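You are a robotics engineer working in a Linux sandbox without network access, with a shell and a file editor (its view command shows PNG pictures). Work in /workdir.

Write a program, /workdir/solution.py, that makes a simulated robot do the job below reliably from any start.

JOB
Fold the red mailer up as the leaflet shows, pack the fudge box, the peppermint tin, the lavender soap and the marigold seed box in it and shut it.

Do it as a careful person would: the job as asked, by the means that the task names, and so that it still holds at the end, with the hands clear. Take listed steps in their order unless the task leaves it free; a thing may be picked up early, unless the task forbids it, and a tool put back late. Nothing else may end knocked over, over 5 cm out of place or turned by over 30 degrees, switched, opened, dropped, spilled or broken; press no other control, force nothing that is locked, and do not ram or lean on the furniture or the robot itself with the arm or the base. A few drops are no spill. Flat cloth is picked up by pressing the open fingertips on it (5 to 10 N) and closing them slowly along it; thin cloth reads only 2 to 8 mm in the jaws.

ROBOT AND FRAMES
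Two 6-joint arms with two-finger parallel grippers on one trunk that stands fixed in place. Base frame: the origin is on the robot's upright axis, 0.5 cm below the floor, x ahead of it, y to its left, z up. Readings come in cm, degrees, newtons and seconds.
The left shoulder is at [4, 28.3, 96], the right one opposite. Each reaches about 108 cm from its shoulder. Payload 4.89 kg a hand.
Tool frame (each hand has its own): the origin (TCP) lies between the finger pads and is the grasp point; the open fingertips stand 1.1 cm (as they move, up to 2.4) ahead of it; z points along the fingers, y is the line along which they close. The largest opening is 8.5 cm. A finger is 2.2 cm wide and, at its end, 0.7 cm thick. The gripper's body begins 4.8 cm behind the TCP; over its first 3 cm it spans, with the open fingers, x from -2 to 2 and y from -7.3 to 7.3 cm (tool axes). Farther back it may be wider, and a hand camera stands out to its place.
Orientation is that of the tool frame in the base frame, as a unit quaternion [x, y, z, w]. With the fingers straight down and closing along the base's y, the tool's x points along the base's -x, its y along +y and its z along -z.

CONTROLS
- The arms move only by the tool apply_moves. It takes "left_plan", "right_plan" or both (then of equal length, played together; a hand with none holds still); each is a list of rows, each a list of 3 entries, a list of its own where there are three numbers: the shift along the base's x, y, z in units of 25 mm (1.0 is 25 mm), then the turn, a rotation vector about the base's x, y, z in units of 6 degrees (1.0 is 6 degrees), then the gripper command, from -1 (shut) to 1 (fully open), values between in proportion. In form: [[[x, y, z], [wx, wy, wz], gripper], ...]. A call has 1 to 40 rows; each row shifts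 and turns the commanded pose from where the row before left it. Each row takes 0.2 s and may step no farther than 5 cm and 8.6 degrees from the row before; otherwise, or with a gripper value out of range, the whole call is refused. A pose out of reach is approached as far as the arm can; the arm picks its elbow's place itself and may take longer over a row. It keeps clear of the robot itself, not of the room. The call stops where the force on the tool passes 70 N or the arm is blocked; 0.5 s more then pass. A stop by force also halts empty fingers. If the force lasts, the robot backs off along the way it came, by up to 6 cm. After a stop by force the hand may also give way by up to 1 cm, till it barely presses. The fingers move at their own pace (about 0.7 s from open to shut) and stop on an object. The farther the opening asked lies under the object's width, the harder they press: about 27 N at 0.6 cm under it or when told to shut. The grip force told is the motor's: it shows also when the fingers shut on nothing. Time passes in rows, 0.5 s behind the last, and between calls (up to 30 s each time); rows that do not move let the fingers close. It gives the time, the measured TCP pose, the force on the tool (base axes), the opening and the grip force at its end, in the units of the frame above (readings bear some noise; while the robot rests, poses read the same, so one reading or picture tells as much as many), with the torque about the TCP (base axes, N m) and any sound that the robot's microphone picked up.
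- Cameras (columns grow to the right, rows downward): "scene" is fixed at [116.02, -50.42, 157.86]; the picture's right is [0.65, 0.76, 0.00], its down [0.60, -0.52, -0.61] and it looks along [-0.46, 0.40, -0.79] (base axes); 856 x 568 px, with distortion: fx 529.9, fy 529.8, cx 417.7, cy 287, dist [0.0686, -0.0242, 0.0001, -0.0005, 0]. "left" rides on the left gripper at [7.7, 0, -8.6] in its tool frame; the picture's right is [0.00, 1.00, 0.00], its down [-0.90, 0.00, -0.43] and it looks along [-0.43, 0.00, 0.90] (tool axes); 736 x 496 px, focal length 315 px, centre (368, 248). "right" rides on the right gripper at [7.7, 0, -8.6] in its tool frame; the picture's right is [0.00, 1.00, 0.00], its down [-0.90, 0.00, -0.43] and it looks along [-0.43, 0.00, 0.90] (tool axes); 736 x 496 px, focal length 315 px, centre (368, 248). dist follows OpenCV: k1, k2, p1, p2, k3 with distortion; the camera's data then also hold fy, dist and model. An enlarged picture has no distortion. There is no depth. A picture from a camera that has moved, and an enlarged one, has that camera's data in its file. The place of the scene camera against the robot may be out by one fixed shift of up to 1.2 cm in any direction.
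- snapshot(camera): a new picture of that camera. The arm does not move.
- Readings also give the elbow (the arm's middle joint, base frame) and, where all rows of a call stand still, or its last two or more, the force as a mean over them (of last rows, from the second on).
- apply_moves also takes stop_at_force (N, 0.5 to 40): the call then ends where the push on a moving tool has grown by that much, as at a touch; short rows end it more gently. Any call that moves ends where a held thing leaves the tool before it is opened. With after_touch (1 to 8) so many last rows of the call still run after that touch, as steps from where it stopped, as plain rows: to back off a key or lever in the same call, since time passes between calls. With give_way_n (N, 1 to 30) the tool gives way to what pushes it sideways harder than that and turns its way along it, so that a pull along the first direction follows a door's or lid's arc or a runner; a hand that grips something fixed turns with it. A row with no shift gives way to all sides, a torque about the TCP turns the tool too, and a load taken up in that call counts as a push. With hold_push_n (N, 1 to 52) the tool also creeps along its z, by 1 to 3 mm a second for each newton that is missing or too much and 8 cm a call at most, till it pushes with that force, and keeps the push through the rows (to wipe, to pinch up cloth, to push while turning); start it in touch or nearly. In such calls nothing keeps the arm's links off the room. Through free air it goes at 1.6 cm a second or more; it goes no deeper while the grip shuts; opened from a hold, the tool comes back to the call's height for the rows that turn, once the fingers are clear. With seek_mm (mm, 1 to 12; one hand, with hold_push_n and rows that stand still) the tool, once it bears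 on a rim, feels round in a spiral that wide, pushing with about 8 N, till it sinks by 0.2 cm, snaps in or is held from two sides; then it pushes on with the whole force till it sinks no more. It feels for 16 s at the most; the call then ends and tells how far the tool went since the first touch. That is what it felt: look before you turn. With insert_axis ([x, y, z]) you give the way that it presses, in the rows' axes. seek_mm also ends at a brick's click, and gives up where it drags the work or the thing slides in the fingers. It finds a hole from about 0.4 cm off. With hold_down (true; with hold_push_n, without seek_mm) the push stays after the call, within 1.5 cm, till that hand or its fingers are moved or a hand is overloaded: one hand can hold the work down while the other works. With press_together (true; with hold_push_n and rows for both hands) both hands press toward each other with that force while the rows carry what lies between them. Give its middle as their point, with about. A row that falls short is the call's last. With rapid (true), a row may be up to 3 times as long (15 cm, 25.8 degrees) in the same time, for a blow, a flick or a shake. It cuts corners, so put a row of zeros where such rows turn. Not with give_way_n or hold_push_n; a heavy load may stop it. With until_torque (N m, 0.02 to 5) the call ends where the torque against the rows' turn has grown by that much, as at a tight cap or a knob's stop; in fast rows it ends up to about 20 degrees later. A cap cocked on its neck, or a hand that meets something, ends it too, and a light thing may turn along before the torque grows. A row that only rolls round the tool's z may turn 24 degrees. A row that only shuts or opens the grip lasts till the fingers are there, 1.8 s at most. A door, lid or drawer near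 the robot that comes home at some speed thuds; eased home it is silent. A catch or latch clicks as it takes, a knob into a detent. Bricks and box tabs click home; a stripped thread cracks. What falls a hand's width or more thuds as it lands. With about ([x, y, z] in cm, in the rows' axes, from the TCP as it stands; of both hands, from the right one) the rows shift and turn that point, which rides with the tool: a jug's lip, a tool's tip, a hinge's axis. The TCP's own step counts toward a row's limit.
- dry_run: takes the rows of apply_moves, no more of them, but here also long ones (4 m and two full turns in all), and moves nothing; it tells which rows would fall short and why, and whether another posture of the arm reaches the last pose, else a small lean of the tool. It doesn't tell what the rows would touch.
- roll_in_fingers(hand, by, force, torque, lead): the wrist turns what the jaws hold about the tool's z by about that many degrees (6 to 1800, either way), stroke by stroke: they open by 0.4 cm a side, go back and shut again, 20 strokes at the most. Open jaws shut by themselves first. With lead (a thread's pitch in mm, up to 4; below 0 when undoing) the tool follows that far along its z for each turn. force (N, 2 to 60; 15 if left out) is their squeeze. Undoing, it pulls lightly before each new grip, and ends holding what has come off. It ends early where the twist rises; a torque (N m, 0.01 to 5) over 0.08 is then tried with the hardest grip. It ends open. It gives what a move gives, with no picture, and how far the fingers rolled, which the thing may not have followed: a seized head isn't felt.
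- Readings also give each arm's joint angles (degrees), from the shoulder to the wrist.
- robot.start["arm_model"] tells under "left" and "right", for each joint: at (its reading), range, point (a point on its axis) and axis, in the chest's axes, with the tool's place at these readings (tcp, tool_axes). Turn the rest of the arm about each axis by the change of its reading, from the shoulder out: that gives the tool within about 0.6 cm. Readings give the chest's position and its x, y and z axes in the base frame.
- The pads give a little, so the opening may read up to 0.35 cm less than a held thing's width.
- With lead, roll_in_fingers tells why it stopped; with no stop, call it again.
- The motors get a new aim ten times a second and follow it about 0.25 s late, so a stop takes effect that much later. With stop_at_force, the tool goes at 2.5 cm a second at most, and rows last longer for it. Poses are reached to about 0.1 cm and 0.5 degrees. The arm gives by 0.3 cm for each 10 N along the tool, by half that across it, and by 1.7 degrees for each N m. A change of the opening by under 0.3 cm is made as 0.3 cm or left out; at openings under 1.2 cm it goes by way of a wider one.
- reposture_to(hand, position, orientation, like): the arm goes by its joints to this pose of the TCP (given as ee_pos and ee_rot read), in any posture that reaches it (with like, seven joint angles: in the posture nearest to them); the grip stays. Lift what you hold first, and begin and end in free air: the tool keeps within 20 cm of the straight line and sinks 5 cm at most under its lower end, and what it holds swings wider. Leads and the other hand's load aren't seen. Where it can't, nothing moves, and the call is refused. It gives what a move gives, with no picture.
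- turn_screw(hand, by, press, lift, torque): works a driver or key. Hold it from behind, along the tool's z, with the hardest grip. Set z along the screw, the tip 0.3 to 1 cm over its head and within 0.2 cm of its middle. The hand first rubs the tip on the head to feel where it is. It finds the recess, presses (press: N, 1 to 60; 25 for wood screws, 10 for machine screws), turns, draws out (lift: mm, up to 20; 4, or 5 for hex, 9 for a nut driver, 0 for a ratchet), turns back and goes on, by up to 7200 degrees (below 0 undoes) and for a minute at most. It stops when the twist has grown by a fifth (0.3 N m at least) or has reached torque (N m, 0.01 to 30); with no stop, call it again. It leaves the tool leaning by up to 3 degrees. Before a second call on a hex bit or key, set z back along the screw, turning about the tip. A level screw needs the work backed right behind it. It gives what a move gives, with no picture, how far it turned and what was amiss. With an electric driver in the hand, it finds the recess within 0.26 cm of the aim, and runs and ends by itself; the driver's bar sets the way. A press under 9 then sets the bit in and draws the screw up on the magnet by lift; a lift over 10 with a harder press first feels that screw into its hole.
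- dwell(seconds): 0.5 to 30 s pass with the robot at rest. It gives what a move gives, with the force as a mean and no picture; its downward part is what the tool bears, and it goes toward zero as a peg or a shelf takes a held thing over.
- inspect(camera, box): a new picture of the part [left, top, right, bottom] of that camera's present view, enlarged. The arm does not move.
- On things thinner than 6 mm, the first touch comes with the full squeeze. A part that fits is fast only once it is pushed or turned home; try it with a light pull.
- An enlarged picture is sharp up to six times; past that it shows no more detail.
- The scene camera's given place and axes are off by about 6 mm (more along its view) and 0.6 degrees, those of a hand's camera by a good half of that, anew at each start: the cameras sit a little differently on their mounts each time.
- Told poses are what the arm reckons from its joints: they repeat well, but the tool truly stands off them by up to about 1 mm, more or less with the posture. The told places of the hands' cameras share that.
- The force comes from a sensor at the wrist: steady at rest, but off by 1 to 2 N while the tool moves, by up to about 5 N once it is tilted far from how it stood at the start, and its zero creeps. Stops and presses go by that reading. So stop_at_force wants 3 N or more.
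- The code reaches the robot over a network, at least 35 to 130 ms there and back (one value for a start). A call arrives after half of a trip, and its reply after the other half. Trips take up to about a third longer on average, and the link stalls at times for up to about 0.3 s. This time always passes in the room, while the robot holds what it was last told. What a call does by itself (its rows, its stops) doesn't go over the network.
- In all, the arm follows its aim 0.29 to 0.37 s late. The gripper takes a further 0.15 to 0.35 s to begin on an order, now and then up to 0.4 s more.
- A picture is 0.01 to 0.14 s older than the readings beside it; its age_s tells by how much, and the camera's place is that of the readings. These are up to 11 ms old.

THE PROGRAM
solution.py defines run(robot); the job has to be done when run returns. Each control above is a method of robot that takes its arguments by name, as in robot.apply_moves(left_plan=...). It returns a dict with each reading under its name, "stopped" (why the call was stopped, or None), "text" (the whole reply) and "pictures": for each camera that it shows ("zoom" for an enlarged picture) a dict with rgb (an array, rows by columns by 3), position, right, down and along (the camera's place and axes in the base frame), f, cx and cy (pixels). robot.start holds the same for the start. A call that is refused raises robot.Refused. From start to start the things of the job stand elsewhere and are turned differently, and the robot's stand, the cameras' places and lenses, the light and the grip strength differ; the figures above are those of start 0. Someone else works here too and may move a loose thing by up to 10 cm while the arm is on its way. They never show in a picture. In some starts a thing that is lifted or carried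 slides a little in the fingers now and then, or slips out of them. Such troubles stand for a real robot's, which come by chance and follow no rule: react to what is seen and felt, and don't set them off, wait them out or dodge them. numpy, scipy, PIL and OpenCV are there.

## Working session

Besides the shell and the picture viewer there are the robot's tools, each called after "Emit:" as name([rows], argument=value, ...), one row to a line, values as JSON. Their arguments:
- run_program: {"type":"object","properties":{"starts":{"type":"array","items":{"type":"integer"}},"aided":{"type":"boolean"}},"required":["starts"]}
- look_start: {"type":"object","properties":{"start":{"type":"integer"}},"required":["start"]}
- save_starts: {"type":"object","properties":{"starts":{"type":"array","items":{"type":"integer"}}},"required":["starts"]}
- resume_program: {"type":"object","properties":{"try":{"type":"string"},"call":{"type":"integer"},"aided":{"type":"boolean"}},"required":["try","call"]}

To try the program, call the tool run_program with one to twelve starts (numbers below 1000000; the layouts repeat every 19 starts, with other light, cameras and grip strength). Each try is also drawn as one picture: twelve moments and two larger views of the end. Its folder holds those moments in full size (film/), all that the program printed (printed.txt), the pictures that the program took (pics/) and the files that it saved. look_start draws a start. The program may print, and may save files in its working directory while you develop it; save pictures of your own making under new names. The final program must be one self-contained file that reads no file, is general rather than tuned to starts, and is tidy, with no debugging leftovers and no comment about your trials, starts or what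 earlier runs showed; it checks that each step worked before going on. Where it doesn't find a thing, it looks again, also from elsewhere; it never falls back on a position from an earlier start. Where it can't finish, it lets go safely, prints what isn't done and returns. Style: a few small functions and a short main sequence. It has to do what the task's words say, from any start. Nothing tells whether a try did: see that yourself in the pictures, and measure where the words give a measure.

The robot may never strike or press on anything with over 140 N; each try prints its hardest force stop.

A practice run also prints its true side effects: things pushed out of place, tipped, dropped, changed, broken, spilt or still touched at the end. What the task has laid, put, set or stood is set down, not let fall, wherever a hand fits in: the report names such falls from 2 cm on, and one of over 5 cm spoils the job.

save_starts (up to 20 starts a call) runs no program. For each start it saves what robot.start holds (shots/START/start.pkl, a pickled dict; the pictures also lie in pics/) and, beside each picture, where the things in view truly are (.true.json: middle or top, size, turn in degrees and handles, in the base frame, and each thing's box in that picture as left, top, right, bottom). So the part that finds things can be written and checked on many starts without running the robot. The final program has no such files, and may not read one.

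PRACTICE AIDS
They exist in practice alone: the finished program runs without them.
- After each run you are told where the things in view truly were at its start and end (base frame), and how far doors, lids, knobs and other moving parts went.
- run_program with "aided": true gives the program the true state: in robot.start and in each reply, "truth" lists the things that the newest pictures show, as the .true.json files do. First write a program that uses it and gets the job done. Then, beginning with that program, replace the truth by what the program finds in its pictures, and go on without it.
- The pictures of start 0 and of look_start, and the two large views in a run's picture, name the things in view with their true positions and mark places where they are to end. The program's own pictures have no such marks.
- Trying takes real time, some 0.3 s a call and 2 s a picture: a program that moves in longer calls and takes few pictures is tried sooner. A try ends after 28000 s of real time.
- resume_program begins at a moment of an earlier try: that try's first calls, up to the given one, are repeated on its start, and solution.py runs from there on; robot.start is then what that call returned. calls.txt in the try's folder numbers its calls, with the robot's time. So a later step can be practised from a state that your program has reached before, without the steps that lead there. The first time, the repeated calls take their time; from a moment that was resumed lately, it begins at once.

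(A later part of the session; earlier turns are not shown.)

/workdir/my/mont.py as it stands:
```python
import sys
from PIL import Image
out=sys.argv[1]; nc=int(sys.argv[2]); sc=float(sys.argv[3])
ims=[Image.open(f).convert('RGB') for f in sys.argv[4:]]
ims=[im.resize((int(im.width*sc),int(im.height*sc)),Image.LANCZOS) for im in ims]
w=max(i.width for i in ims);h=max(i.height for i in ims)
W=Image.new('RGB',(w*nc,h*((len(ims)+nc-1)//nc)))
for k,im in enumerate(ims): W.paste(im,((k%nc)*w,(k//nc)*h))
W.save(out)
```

Emit:
run_program(starts=[0,3,55], aided=true)

```text
start 0: the program ran to its end; ended at 903 s after 503 calls; force stops 0; side effects: none; picture: runs/033_start0/film.png
truly, at the start (base frame, cm): red mailer middle [69.3, -11.0, 74.7], turned -24.0 degrees; fudge box middle [27.6, -10.3, 75.5], turned 25.0 degrees; red mailer inside top [69.5, -10.7, 74.8], turned -24.0 degrees; peppermint tin middle [47.9, 10.3, 75.4], turned 142.0 degrees; lavender soap middle [107.8, -23.0, 75.6], turned -62.0 degrees; marigold seed box middle [97.4, -13.9, 75.5], turned -35.0 degrees; mailer leaflet middle [69.9, 28.2, 87.8], turned -7.0 degrees; red mailer front wall middle [65.7, -19.0, 74.7], turned to 0.0 degrees (shut 90.0, open 0.0); red mailer right front ear middle [76.2, -23.7, 74.7], turned to -0.0 degrees (shut 90.0, open 0.0); red mailer left front ear middle [55.3, -14.1, 74.7], turned to -0.0 degrees (shut 90.0, open 0.0); red mailer left lid wing middle [67.0, 9.2, 74.7], turned to 0.0 degrees (shut 90.0, open 0.0); red mailer left back ear middle [62.5, 1.6, 74.7], turned to 0.0 degrees (shut 90.0, open 0.0); red mailer right outer wall middle [80.7, -16.2, 74.7], turned to -0.0 degrees (shut 90.0, open 0.0); red mailer tuck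 flap middle [80.0, 12.4, 74.7], turned to -0.0 degrees (shut 90.0, open 0.0); red mailer left outer wall middle [57.9, -5.8, 74.7], turned to -0.0 degrees (shut 90.0, open 0.0); red mailer right wall top middle [83.9, -17.6, 74.7], turned to 0.0 degrees (shut 90.0, open 0.0)
truly, at the end (base frame, cm): red mailer middle [56.3, -4.8, 74.7], turned -51.0 degrees
truly, parts that move: red mailer front wall turns from 90 (shut) to 0 (open) degrees: 0 at the start, 0 to 157.9 on the way, 89.6 at the end; red mailer right front ear turns from 90 (shut) to 0 (open) degrees: -0 at the start, -68 to 159.7 on the way, 89.5 at the end; red mailer left front ear turns from 90 (shut) to 0 (open) degrees: -0 at the start, -68 to 158.7 on the way, 89.5 at the end; red mailer left lid wing turns from 90 (shut) to 0 (open) degrees: 0 at the start, 0 to 150.5 on the way, 89 at the end; red mailer left back ear turns from 90 (shut) to 0 (open) degrees: 0 at the start, -59 to 148.7 on the way, 89.5 at the end; red mailer right outer wall turns from 90 (shut) to 0 (open) degrees: -0 at the start, -0 to 90.4 on the way, 89.6 at the end; red mailer tuck flap turns from 90 (shut) to 0 (open) degrees: -0 at the start, -0 to 116.3 on the way, 88.1 at the end; red mailer left outer wall turns from 90 (shut) to 0 (open) degrees: -0 at the start, -0.4 to 90.4 on the way, 89.6 at the end

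start 3: the program ran to its end; ended at 496 s after 280 calls; force stops 0; side effects: gift fudge broken; picture: runs/033_start3/film.png
truly, at the start (base frame, cm): red mailer middle [69.7, -4.1, 73.7], turned -1.0 degrees; fudge box middle [33.9, -8.0, 74.6], turned -54.0 degrees; red mailer inside top [69.7, -3.7, 73.9], turned -1.0 degrees; peppermint tin middle [49.2, 14.8, 74.5], turned -118.0 degrees; lavender soap middle [89.2, -14.9, 74.6], turned -79.0 degrees; marigold seed box middle [101.6, 2.8, 74.4], turned -19.0 degrees; red mailer tuck flap middle [70.1, 21.6, 73.7], turned to -0.0 degrees (shut 90.0, open 0.0); red mailer lid middle [70.0, 13.4, 73.7], turned to -0.0 degrees (shut 90.0, open 0.0); red mailer left lid wing middle [59.5, 13.6, 73.7], turned to 0.0 degrees (shut 90.0, open 0.0); mailer leaflet middle [79.2, 35.0, 86.9], turned -4.0 degrees; red mailer back wall middle [69.8, 4.7, 73.7], turned to -0.0 degrees (shut 90.0, open 0.0); red mailer right lid wing middle [80.5, 13.2, 73.7], turned to 0.0 degrees (shut 90.0, open 0.0); red mailer left back ear middle [58.3, 4.8, 73.7], turned to 0.0 degrees (shut 90.0, open 0.0); red mailer right back ear middle [81.3, 4.4, 73.7], turned to 0.0 degrees (shut 90.0, open 0.0); red mailer left front ear middle [58.0, -12.5, 73.7], turned to -0.0 degrees (shut 90.0, open 0.0); red mailer front wall middle [69.5, -12.8, 73.7], turned to 0.0 degrees (shut 90.0, open 0.0)
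truly, at the end (base frame, cm): red mailer middle [56.6, -5.2, 73.7], turned -64.0 degrees; fudge box middle [29.9, -10.7, 74.6], turned -66.0 degrees; red mailer inside top [57.0, -5.0, 73.9], turned -64.0 degrees; peppermint tin middle [47.7, 35.1, 74.5], turned -9.0 degrees; lavender soap middle [95.8, -17.3, 74.6], turned -165.0 degrees; marigold seed box middle [101.6, 2.8, 74.4], turned -19.0 degrees
truly, parts that move: red mailer tuck flap turns from 90 (shut) to 0 (open) degrees: -0 at the start, -0 to 2.3 on the way, 1 at the end; red mailer lid turns from 90 (shut) to 0 (open) degrees: -0 at the start, -3.1 to 8.5 on the way, -0.2 at the end; red mailer left lid wing turns from 90 (shut) to 0 (open) degrees: 0 at the start, 0 to 0.1 on the way, 0.1 at the end; red mailer back wall turns from 90 (shut) to 0 (open) degrees: -0 at the start, -0 to 150.9 on the way, 81.3 at the end; red mailer right lid wing turns from 90 (shut) to 0 (open) degrees: 0 at the start, 0 to 53.1 on the way, 24.3 at the end; red mailer left back ear turns from 90 (shut) to 0 (open) degrees: 0 at the start, -31.1 to 144.8 on the way, 82.2 at the end; red mailer right back ear turns from 90 (shut) to 0 (open) degrees: 0 at the start, -31.1 to 143.9 on the way, 79.5 at the end; red mailer left front ear turns from 90 (shut) to 0 (open) degrees: -0 at the start, -62.3 to 158.5 on the way, 90.6 at the end
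Stopped because the card read 0.28 cm in the jaws, not 0.95. Not done: the left side wall, the left lid wing, the right lid wing, the tuck flap, packing the fudge box, packing the peppermint tin, packing the lavender soap, packing the marigold seed box, shutting the lid.

start 55: the program ran to its end; ended at 7 s after 5 calls; force stops 0; side effects: none; picture: runs/033_start55/film.png
truly, at the start (base frame, cm): red mailer middle [54.5, 0.7, 73.8], turned -109.0 degrees; fudge box middle [34.1, -12.2, 74.6], turned 161.0 degrees; red mailer inside top [54.8, 0.6, 74.0], turned -109.0 degrees; peppermint tin middle [37.5, 14.6, 74.5], turned 40.0 degrees; lavender soap middle [94.4, 14.3, 74.7], turned -48.0 degrees; marigold seed box middle [105.2, -10.5, 74.5], turned 95.0 degrees; mailer leaflet middle [72.0, 36.1, 86.9], turned -4.0 degrees; red mailer left inner wall middle [60.8, 19.0, 73.8], turned to 0.0 degrees (shut 90.0, open 0.0); red mailer left wall top middle [59.7, 15.8, 73.8], turned to 0.0 degrees (shut 90.0, open 0.0); red mailer right inner wall middle [48.1, -17.7, 73.8], turned to -0.0 degrees (shut 90.0, open 0.0); red mailer left outer wall middle [58.6, 12.5, 73.8], turned to -0.0 degrees (shut 90.0, open 0.0); red mailer left front ear middle [50.0, 14.4, 73.8], turned to -0.0 degrees (shut 90.0, open 0.0); red mailer right back ear middle [58.9, -13.0, 73.8], turned to 0.0 degrees (shut 90.0, open 0.0); red mailer right wall top middle [49.2, -14.4, 73.8], turned to -0.0 degrees (shut 90.0, open 0.0); red mailer right lid wing middle [67.5, -15.0, 73.8], turned to 0.0 degrees (shut 90.0, open 0.0); red mailer right outer wall middle [50.4, -11.1, 73.8], turned to -0.0 degrees (shut 90.0, open 0.0)
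truly, at the end (base frame, cm): red mailer middle [54.5, 0.7, 73.8], turned -109.0 degrees; fudge box middle [34.1, -12.2, 74.6], turned 161.0 degrees; red mailer inside top [54.8, 0.6, 74.0], turned -109.0 degrees; peppermint tin middle [37.5, 14.6, 74.5], turned 40.0 degrees; lavender soap middle [94.4, 14.3, 74.7], turned -48.0 degrees; marigold seed box middle [105.2, -10.5, 74.5], turned 95.0 degrees
truly, parts that move: red mailer left inner wall turns from 90 (shut) to 0 (open) degrees: 0 at the start, 0 to 0 on the way, 0 at the end; red mailer left wall top turns from 90 (shut) to 0 (open) degrees: 0 at the start, 0 to 0 on the way, 0 at the end; red mailer right inner wall turns from 90 (shut) to 0 (open) degrees: -0 at the start, -0 to -0 on the way, -0 at the end; red mailer left outer wall turns from 90 (shut) to 0 (open) degrees: -0 at the start, -0 to -0 on the way, -0 at the end; red mailer left front ear turns from 90 (shut) to 0 (open) degrees: -0 at the start, -0 to -0 on the way, -0 at the end; red mailer right back ear turns from 90 (shut) to 0 (open) degrees: 0 at the start, 0 to 0 on the way, 0 at the end; red mailer right wall top turns from 90 (shut) to 0 (open) degrees: -0 at the start, -0 to -0 on the way, -0 at the end; red mailer right lid wing turns from 90 (shut) to 0 (open) degrees: 0 at the start, 0 to 0 on the way, 0 at the end
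Stopped because the table was not found. Not done: finding the things, the front and back walls, the left ears, the right ears, the right side wall, the left side wall, the left lid wing, the right lid wing, the tuck flap, packing the fudge box, packing the peppermint tin, packing the lavender soap, packing the marigold seed box, shutting the lid.
```

```bash
cd /workdir; wc -l src/*; cat > my/lg.sh <<'E'
for d in /workdir/runs/$(printf %03d $1)_start${2:-*}; do echo "== $(basename $d)"; sed 's/  */ /g; s/\[ /[/g; s/_stage//; s/hold_at\///' $d/log.txt; done
E
chmod +x my/lg.sh; my/lg.sh 33 0
```

```text
  210 src/a_geom.py
   58 src/b_rig.py
   82 src/c_model.py
  173 src/d_vision.py
  100 src/e_things.py
  172 src/f_room.py
  269 src/g_poses.py
  150 src/h_goods.py
  191 src/i_place.py
  105 src/j_fold.py
   30 src/k_main.py
 1540 total
== 033_start0
#0 finding the things call 0 t=0
 loc 9 p6 feel_table 0.1 n571 e[1 1 0] 0 
 sight p6 fudge True [26.2 -10.5] 207 e[-13. 4.] -2 ds[-2.9 -1.3 0.1] tilt0
 sight p6 peppe True [47.9 10.7] 139 e[-3. 3.] 3 ds[-0.2 -0.3 -0.4] tilt0
 sight p6 laven True [107.4 -22.9] 118 e[-3. -3.] 0 ds[-0. -0.1 -0.2] tilt0
 sight p6 marig True [97. -13.8] 147 e[-3. -1.] -2 ds[-0.2 -0. 0. ] tilt0
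#1 the front and back walls call 12 t=21
 place 8 [49.2 -11. ] -84
 place 9 [43.2 -3. ] -84
 sight p7 peppe True [47.6 10.1] 142 e[-1. -4.] -0 ds[-0.6 -0.1 0.1] tilt0
 loc 30 p10 push_blank 0.2 n262 e[0 0 1] 0 
 loc 36 p13 push_blank 8.2 n364 e[0 1 1] 0 
 loc 41 p16 push_blank 0.1 n326 e[0 1 1] 0 
 loc 47 p19 push_blank 1.1 n351 e[-1 0 1] -0 
 loc 61 p26 calibrate 0.0 n689 e[-1 0 1] -0 
 loc 66 p30 press 0.1 n513 e[-1 -2 1] -0 
 loc 72 p33 fold_front/pry 0.1 n397 e[-1 -1 1] -0 
 STOP 84 wall/fold_front stopped in row 4 (right hand): the held thing left the tool;
 meas 89 p36 {'front': 90} fw=91 lfe=-35 rfe=-35
 loc 93 p39 crease_back/press 0.3 n463 e[0 -1 1] -0 
 loc 99 p42 crease_back/pinch 0.2 n347 e[2 -1 1] 0 
 meas 110 p45 {'back': 30} bw=30 fw=88
 loc 114 p48 crease_back/press 0.2 n130 e[0 -1 1] 0 
 loc 122 p51 fold_back 0.1 n63 e[1 0 1] 0 
 meas 132 p54 {'back': 90} bw=89 fw=80 lbe=-26 rbe=-59
#2 the left ears call 133 t=238
 place 4 [50.3 -9.3] -56
 sight p55 peppe True [30.1 8.9] 126 e[1. 1.] 0 ds[-0.7 -0.1 0.1] tilt0
 loc 150 p58 pinch 0.2 n183 e[3 0 1] 1 rbe=-26
 loc 158 p61 fold_ear 0.2 n184 e[1 -2 1] 0 bw=84 fw=90
 loc 166 p64 fold_ear 0.0 n188 e[2 -1 1] 0 bw=79 lbe=85
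 meas 176 p67 {'back': 90, ('back ear', -1): 81, ('front ear', -1): 81} bw=89 lfe=92
#3 the right ears call 178 t=328
 place 1 [50.4 -9.4] -56
 loc 183 p70 pinch 0.4 n311 e[-2 -1 1] 0 
 loc 191 p73 fold_ear 0.2 n185 e[-1 -2 1] 0 
 loc 199 p76 fold_ear 0.0 n188 e[-2 -2 1] 0 bw=78 rbe=85
 meas 209 p79 {'back': 90, ('back ear', 1): 81, ('front ear', 1): 81} bw=92 rfe=92
#4 the right side wall call 211 t=387
 place 3 [52.6 -5.2] -56
 loc 216 p82 pinch 0.1 n365 e[-2 -1 1] 0 bw=89
 loc 224 p85 raise_side/pry 0.1 n149 e[-2 0 1] 0 bw=86
 meas 236 p88 {('outer', 1): 48} rbe=89 row=87
 loc 240 p91 roll_side 0.4 n132 e[-6 -1 1] -0 
 loc 249 p94 seat_tabs 0.7 n131 e[1 -2 1] 0 rfe=90 riw=102 row=90 rwt=78
 250 side/seat_tabs heard: click, click
#5 the left side wall call 253 t=456
 place 0 [52.6 -4.8] -56
 loc 258 p97 pinch 0.2 n306 e[0 -1 1] 1 riw=88 rwt=92
 loc 266 p100 raise_side/pry 0.3 n163 e[0 -1 1] -0 
 meas 278 p103 {('outer', -1): 51} lbe=89 low=86
 loc 282 p106 roll_side 0.3 n149 e[0 -1 1] 0 
 loc 291 p109 seat_tabs 0.1 n197 e[-1 -2 1] 0 lfe=90 liw=102 low=90 lwt=78
 292 side/seat_tabs heard: click, click
#6 the left lid wing call 295 t=525
 place 3 [54.6 -6.6] -50
 loc 300 p112 pinch 0.1 n315 e[-1 -2 1] 1 bw=89 liw=99 lwt=80
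 loc 308 p115 fold_wing 0.2 n185 e[-1 -1 1] -0 
 STOP 311 wing/fold_wing stopped in row 8 (left hand): the held thing left the tool; 
 meas 317 p118 {('wing', -1): 87} llw=88
#7 the right lid wing call 319 t=565
 place 0 [54.5 -6.5] -50
 loc 324 p121 pinch 0.4 n337 e[0 -1 1] -0 
 loc 332 p124 fold_wing 0.2 n154 e[1 0 1] 0 
 meas 340 p127 {('wing', 1): 87} rlw=88
#8 the tuck flap call 342 t=605
 place 15 [56.3 -4.6] -50
 loc 347 p130 pinch 0.3 n351 e[0 -2 1] -0 
 loc 357 p133 press 0.3 n393 e[-1 -2 1] -0 
 loc 363 p136 fold_tuck 0.3 n296 e[1 -1 1] -0 liw=97 lwt=82
 meas 374 p139 {'tuck': 45} tf=46
#9 packing the fudge box call 374 t=655
 sight p140 fudge True [27.8 -10.2] 25 e[-2. 0.] 0 ds[-0.3 -0.1 -0.1] tilt0
 loc 385 p143 pack 0.2 n299 e[0 -2 1] -0 
#10 packing the peppermint tin call 390 t=685
 sight p144 peppe True [69.9 1.1] 147 e[-0. -0.] 1 ds[-0.5 -0.2 0.1] tilt0
 loc 401 p147 pack 0.1 n333 e[0 -2 1] -0 
#11 packing the lavender soap call 406 t=721
 sight p148 laven True [108.4 -22.7] 117 e[0. 7.] 1 ds[0.1 -0.3 -0.2] tilt0
 sight p149 laven True [92.4 -25.5] 192 e[4. -0.] -1 ds[-0.2 -0. -0.2] tilt0
 STOP 424 pack/travel stopped in row 9 (right hand): the held thing left the tool;
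 loc 428 p152 pack 0.1 n334 e[0 -2 1] -0 
 sight p155 laven True [81.4 -23.7] 196 e[-0. 2.] 1 ds[-0.1 -0. -0.2] tilt0
 sight p156 laven True [81.9 -23.8] 197 e[4. -0.] -0 ds[-0.2 -0. -0.2] tilt0
 loc 446 p159 pack 0.0 n319 e[0 -2 1] -0 
#12 packing the marigold seed box call 451 t=803
 sight p160 marig True [97.7 -14.1] 145 e[3. 0.] 0 ds[-0.3 0.1 -0. ] tilt0
 sight p161 marig True [93.9 -14.9] 18 e[-2. -0.] 0 ds[-0.3 0.1 -0. ] tilt0
 loc 472 p164 pack 0.0 n335 e[0 -2 1] -0 
#13 shutting the lid call 477 t=851
 loc 482 p167 press 0.1 n361 e[-1 -2 1] -0 
 loc 488 p170 close_lid 0.2 n253 e[1 -2 1] -1 
 meas 501 p173 {'lid': 90} l=92 tf=88
END 503 t=903 bw=90 fw=90 lbe=90 lfe=90 liw=96 llw=89 low=90 lwt=83 l=92 rbe=90 rfe=90 riw=89 rlw=89 row=90 rwt=90 tf=88
```

View /workdir/runs/033_start0/film.png

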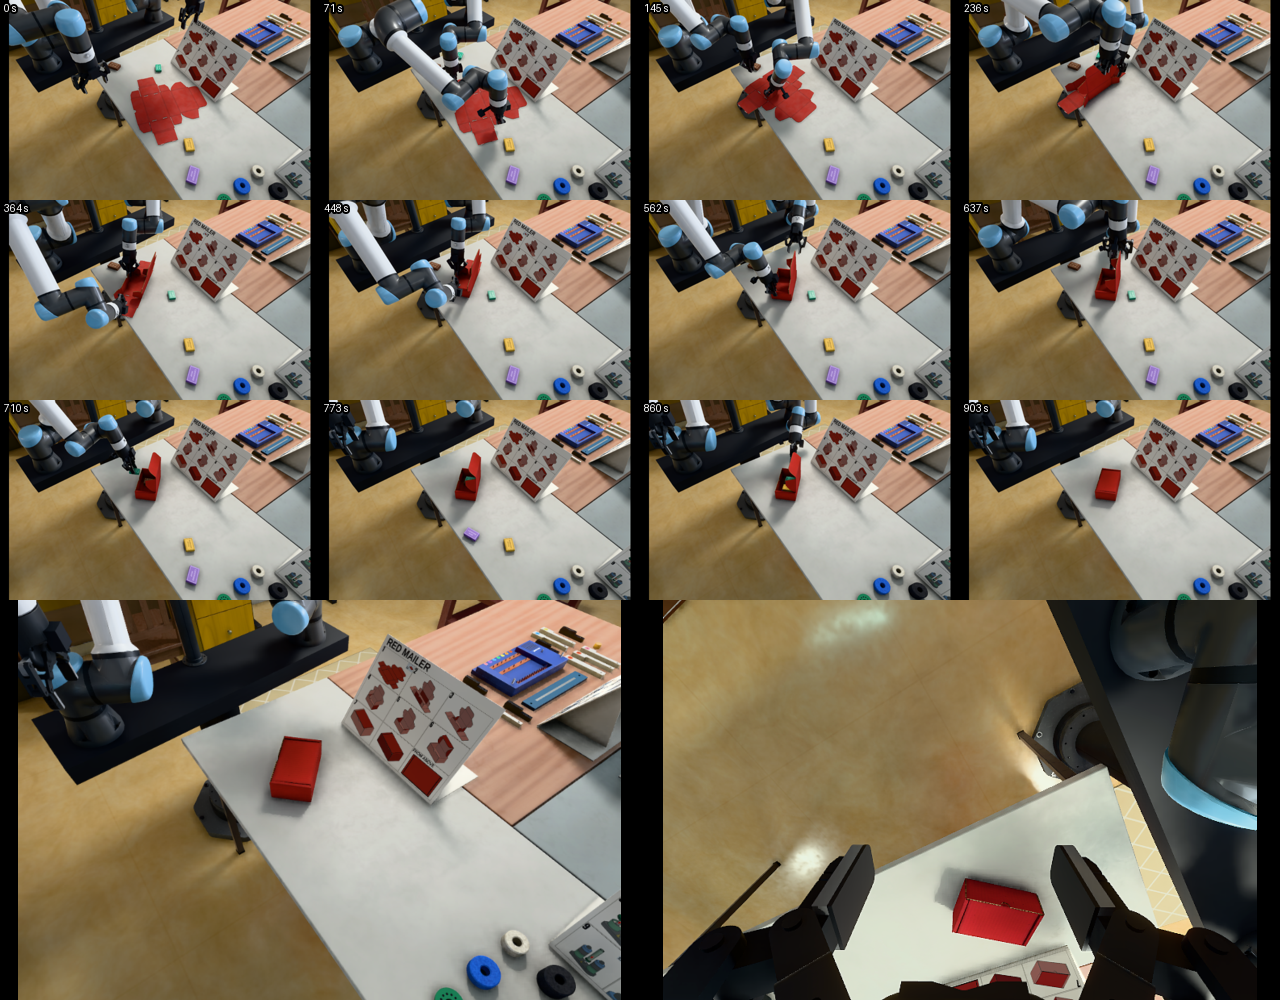

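```bash
cd /workdir && my/lg.sh 33 3; sed 's/  */ /g; s/\[ /[/g; s/_stage//' runs/033_start3/trace.txt | awk '$1>=12 && $1<=32'; sed 's/  */ /g; s/\[ /[/g; s/_stage//' runs/033_start0/trace.txt | awk '$1>=30 && $1<=44'
```

```text
== 033_start3
#0 finding the things call 0 t=0
 loc 9 p6 feel_table 0.1 n659 e[0 -2 -3] -0 
 sight p6 fudge True [34.2 -7.8] 125 e[0. 3.] 1 ds[-0.3 0. -0.1] tilt0
 sight p6 peppe True [49.5 14.5] 64 e[2. 4.] -2 ds[0. -0. -0.3] tilt0
 sight p6 laven True [89.7 -14.6] 102 e[-2. 5.] -1 ds[-0.1 -0.5 -0.1] tilt0
 sight p6 marig True [102.2 3.5] 165 e[4. 8.] -4 ds[0. -0.2 -0.3] tilt0
#1 the front and back walls call 12 t=22
 place 8 [45.8 -3.9] -79
 place 8 [49.8 4.1] -85
 sight p7 fudge True [34. -8.3] 126 e[3. -1.] -0 ds[-0. 0. -0.1] tilt0
 18 wall/push_blank/clear_zone/move_aside/pick_up heard: crack
 sight p8 peppe True [49.1 14.7] 62 e[1. -0.] -0 ds[-0.5 -0. -0. ] tilt0
 sight p9 peppe True [41.7 19.3] 60 e[3. -1.] -0 ds[-0.2 -0.1 -0.1] tilt0
 sight p10 peppe True [41.8 19.4] 60 e[2. -0.] 0 ds[-0.4 -0. 0. ] tilt0
 sight p11 laven True [88.9 -14.5] 101 e[-4. -3.] 0 ds[-0.3 -0.1 -0. ] tilt0
 loc 62 p14 push_blank 0.3 n338 e[2 -3 0] 0 
 loc 68 p17 push_blank 2.9 n358 e[1 -2 0] 0 
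 loc 73 p20 push_blank 0.1 n307 e[1 -1 0] -0 
 loc 79 p23 push_blank 0.5 n322 e[1 -2 0] -0 
 loc 93 p30 calibrate 0.1 n676 e[1 -2 0] -0 
 loc 98 p34 press 0.1 n553 e[1 -1 0] -0 
 loc 104 p37 fold_front/pry 0.1 n425 e[1 0 0] -0 
 meas 120 p40 {'front': 90} fw=90 lfe=-32 rfe=-62
 loc 124 p43 crease_back/press 0.1 n570 e[0 -1 0] -0 
 loc 130 p46 crease_back/pinch 0.2 n416 e[-1 -1 0] -1 
 meas 141 p49 {'back': 30} bw=30 fw=88 rfe=-32
 loc 145 p52 crease_back/press 0.4 n172 e[1 -1 1] 0 
 loc 153 p55 fold_back 0.1 n164 e[-1 -1 0] 0 
 meas 163 p58 {'back': 81} bw=86 fw=85 lbe=-31 rbe=-11
#2 the left ears call 164 t=292
 place 4 [56.4 -3.8] -61
 loc 169 p61 pinch 0.8 n268 e[1 -1 0] -0 
 loc 177 p64 fold_ear 0.1 n177 e[1 -1 0] -0 bw=83 fw=90 lbe=-11
 loc 185 p67 fold_ear 0.1 n183 e[2 -1 0] -0 bw=77 lbe=83
 meas 195 p70 {'back': 87, ('back ear', -1): 81, ('front ear', -1): 81} bw=85 lfe=91
#3 the right ears call 197 t=351
 place 0 [56.5 -3.7] -61
 loc 202 p73 pinch 0.5 n325 e[-2 0 0] -0 
 loc 210 p76 fold_ear 0.1 n169 e[-2 -1 1] -0 bw=83
 loc 218 p79 fold_ear 0.0 n170 e[-2 0 1] -0 bw=69 rbe=79
 meas 228 p82 {'back': 78, ('back ear', 1): 81, ('front ear', 1): 81} bw=92 l=-3 rfe=91 rlw=24
#4 the right side wall call 230 t=409
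 place 2 [56.5 -3.6] -67
 loc 235 p85 pinch 0.1 n358 e[-1 -1 0] -0 bw=77 l=0
 loc 243 p88 raise_side/pry 0.1 n159 e[-1 -1 0] -0 
 meas 255 p91 {('outer', 1): 0} 
 loc 259 p94 roll_side 0.2 n175 e[-3 -2 1] -0 
 loc 268 p97 seat_tabs 0.8 n108 e[5 -2 0] -1 bw=82 rfe=89
#5 the left side wall call 272 t=477
 place 0 [56.5 -3.1] -66
 loc 277 p100 pinch 0.3 n235 e[2 -2 0] -1 
PRINT Stopped because the card read 0.28 cm in the jaws, not 0.95. Not done: the left side wall, the left lid wing, the right lid wing, the tuck flap, packing the fudge box, packing the peppermint tin, packing the lavender soap, packing the marigold seed box, shutting the lid.
END 280 t=496 bw=81 fw=90 lbe=82 lfe=91 rbe=80 rfe=90 rlw=24
12 survey/feel_table l[-32.6 49.4 40.4] F[0 0 0] w8.53 r[0. 0. 7.7] F[0 0 -1] w0.0 e[0 -2 0] -0 
13 wall/push_blank/clear_zone/move_aside/pick_up/rest/travel l[-32.6 49.4 40.4] F[1 1 0] w8.53 r[-31. -42.5 40.5] F[0 1 0] w8.48 e[0 -2 0] -0 
14 wall/push_blank/clear_zone/move_aside/pick_up/travel l[-37. -2.5 12.7] F[1 1 1] w8.53 r[-31. -42.5 40.5] F[0 0 0] w8.48 e[0 -2 0] -0 
16 wall/push_blank/clear_zone/move_aside/pick_up/travel l[-36.1 -4.4 6.9] F[0 1 2] w8.53 r[-31. -42.5 40.5] F[0 0 0] w8.48 e[0 -2 0] -0 
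17 wall/push_blank/clear_zone/move_aside/pick_up l[-36.1 -4.3 2.9] F[0 1 2] w6.52 r[-31. -42.5 40.5] F[0 0 0] w8.48 e[0 -2 0] -0 
18 wall/push_blank/clear_zone/move_aside/pick_up l[-36.1 -4.3 3. ] F[0 1 4] w3.28 r[-31. -42.5 40.5] F[0 0 0] w8.48 e[0 -2 0] -0 
19 wall/push_blank/clear_zone/move_aside/pick_up l[-36.1 -4.3 4.4] F[0 0 0] w3.28 r[-31. -42.5 40.5] F[0 0 0] w8.48 e[0 -2 0] -0 
20 wall/push_blank/clear_zone/move_aside/set_down/travel l[-39.9 -7. 4.4] F[1 0 0] w3.28 r[-31. -42.5 40.5] F[0 0 0] w8.48 e[0 -2 0] -0 
21 wall/push_blank/clear_zone/move_aside/set_down l[-39.9 -7.1 4.1] F[1 1 1] w3.28 r[-31. -42.5 40.5] F[0 0 0] w8.48 e[0 -2 0] -0 
22 wall/push_blank/clear_zone/move_aside/set_down l[-39.9 -7. 3. ] F[0 1 2] w3.28 r[-31. -42.5 40.5] F[0 0 0] w8.48 e[0 -2 0] -0 
23 wall/push_blank/clear_zone/move_aside/set_down l[-39.9 -7. 3. ] F[0 1 1] w4.24 r[-31. -42.5 40.5] F[0 0 0] w8.48 e[0 -2 0] -0 
24 wall/push_blank/clear_zone/move_aside/set_down l[-40. -7.1 6.4] F[1 1 0] w4.24 r[-31. -42.5 40.5] F[0 0 0] w8.48 e[0 -2 0] -0 
25 wall/push_blank/clear_zone/move_aside/pick_up/travel l[-19.6 20.3 12.6] F[0 0 1] w8.53 r[-31. -42.5 40.5] F[0 0 0] w8.48 e[0 -2 0] -0 
27 wall/push_blank/clear_zone/move_aside/pick_up/travel l[-20.7 18.9 6.9] F[1 1 1] w8.53 r[-31. -42.5 40.5] F[0 0 0] w8.48 e[0 -2 0] -0 
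28 wall/push_blank/clear_zone/move_aside/pick_up l[-20.7 18.9 2.9] F[0 1 1] w6.92 r[-31. -42.5 40.5] F[0 0 0] w8.48 e[0 -2 0] -0 
29 wall/push_blank/clear_zone/move_aside/pick_up l[-20.7 18.9 2.9] F[0 1 1] w2.6 r[-31. -42.5 40.5] F[0 1 0] w8.48 e[0 -2 0] -0 
30 wall/push_blank/clear_zone/move_aside/pick_up l[-20.7 18.9 4.3] F[0 0 0] w2.6 r[-31. -42.5 40.5] F[0 0 0] w8.48 e[0 -2 0] -0 
31 wall/push_blank/clear_zone/move_aside/pick_up l[-20.7 18.9 10.4] F[0 1 0] w8.53 r[-31. -42.5 40.5] F[0 0 0] w8.48 e[0 -2 0] -0 
32 wall/push_blank/clear_zone/move_aside/pick_up/travel l[-19.9 20.5 12.6] F[0 1 0] w8.53 r[-31. -42.5 40.5] F[0 0 0] w8.48 e[0 -2 0] -0 
31 wall/push_blank l[-14.8 -6.9 2.6] F[-1 -1 0] w0.0 r[14.7 6.8 2.6] F[0 1 0] w0.0 e[0 0 1] -1 
32 wall/push_blank l[-31.7 1.2 2.6] F[0 -1 0] w0.0 r[-5. -17.7 2.7] F[1 2 5] w0.0 e[-127 -86 1] -47 
33 wall/push_blank l[-32.7 1.5 8.5] F[0 -1 0] w0.0 r[-4.1 -17.9 8.5] F[0 0 0] w0.0 e[-126 -86 1] -47 
37 wall/push_blank/travel l[-21.1 -7.7 8.5] F[0 -1 -1] w0.0 r[15.7 7.8 5.6] F[-1 0 0] w0.0 e[0 1 1] 0 
38 wall/push_blank/travel l[-15.7 -7.8 5.6] F[-1 0 0] w0.0 r[15.7 7.7 5.6] F[-1 0 0] w0.0 e[0 1 1] 0 
42 wall/push_blank l[-14.8 -6.9 2.5] F[-1 -1 0] w0.0 r[14.8 6.9 2.5] F[0 1 2] w0.0 e[0 0 1] 0 
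43 wall/push_blank l[-20.2 -7.2 2.6] F[1 -1 0] w0.0 r[11.7 -0.6 2.7] F[0 2 5] w0.0 e[-38 -33 1] -15 
44 wall/push_blank l[-21.1 -7.7 8.5] F[0 -1 0] w0.0 r[12.6 -0.2 8.5] F[-1 0 0] w0.0 e[-37 -33 1] -15 
```

```bash
cd /workdir && python3 my/mont.py my/a.png 3 0.6 runs/033_start55/pics/*.png; ls runs/033_start55/pics/
```

```text
000_left.json
000_left.png
000_right.json
000_right.png
000_scene.json
000_scene.png
004_scene.json
004_scene.png
005_left.json
005_left.png
006_right.json
006_right.png
```

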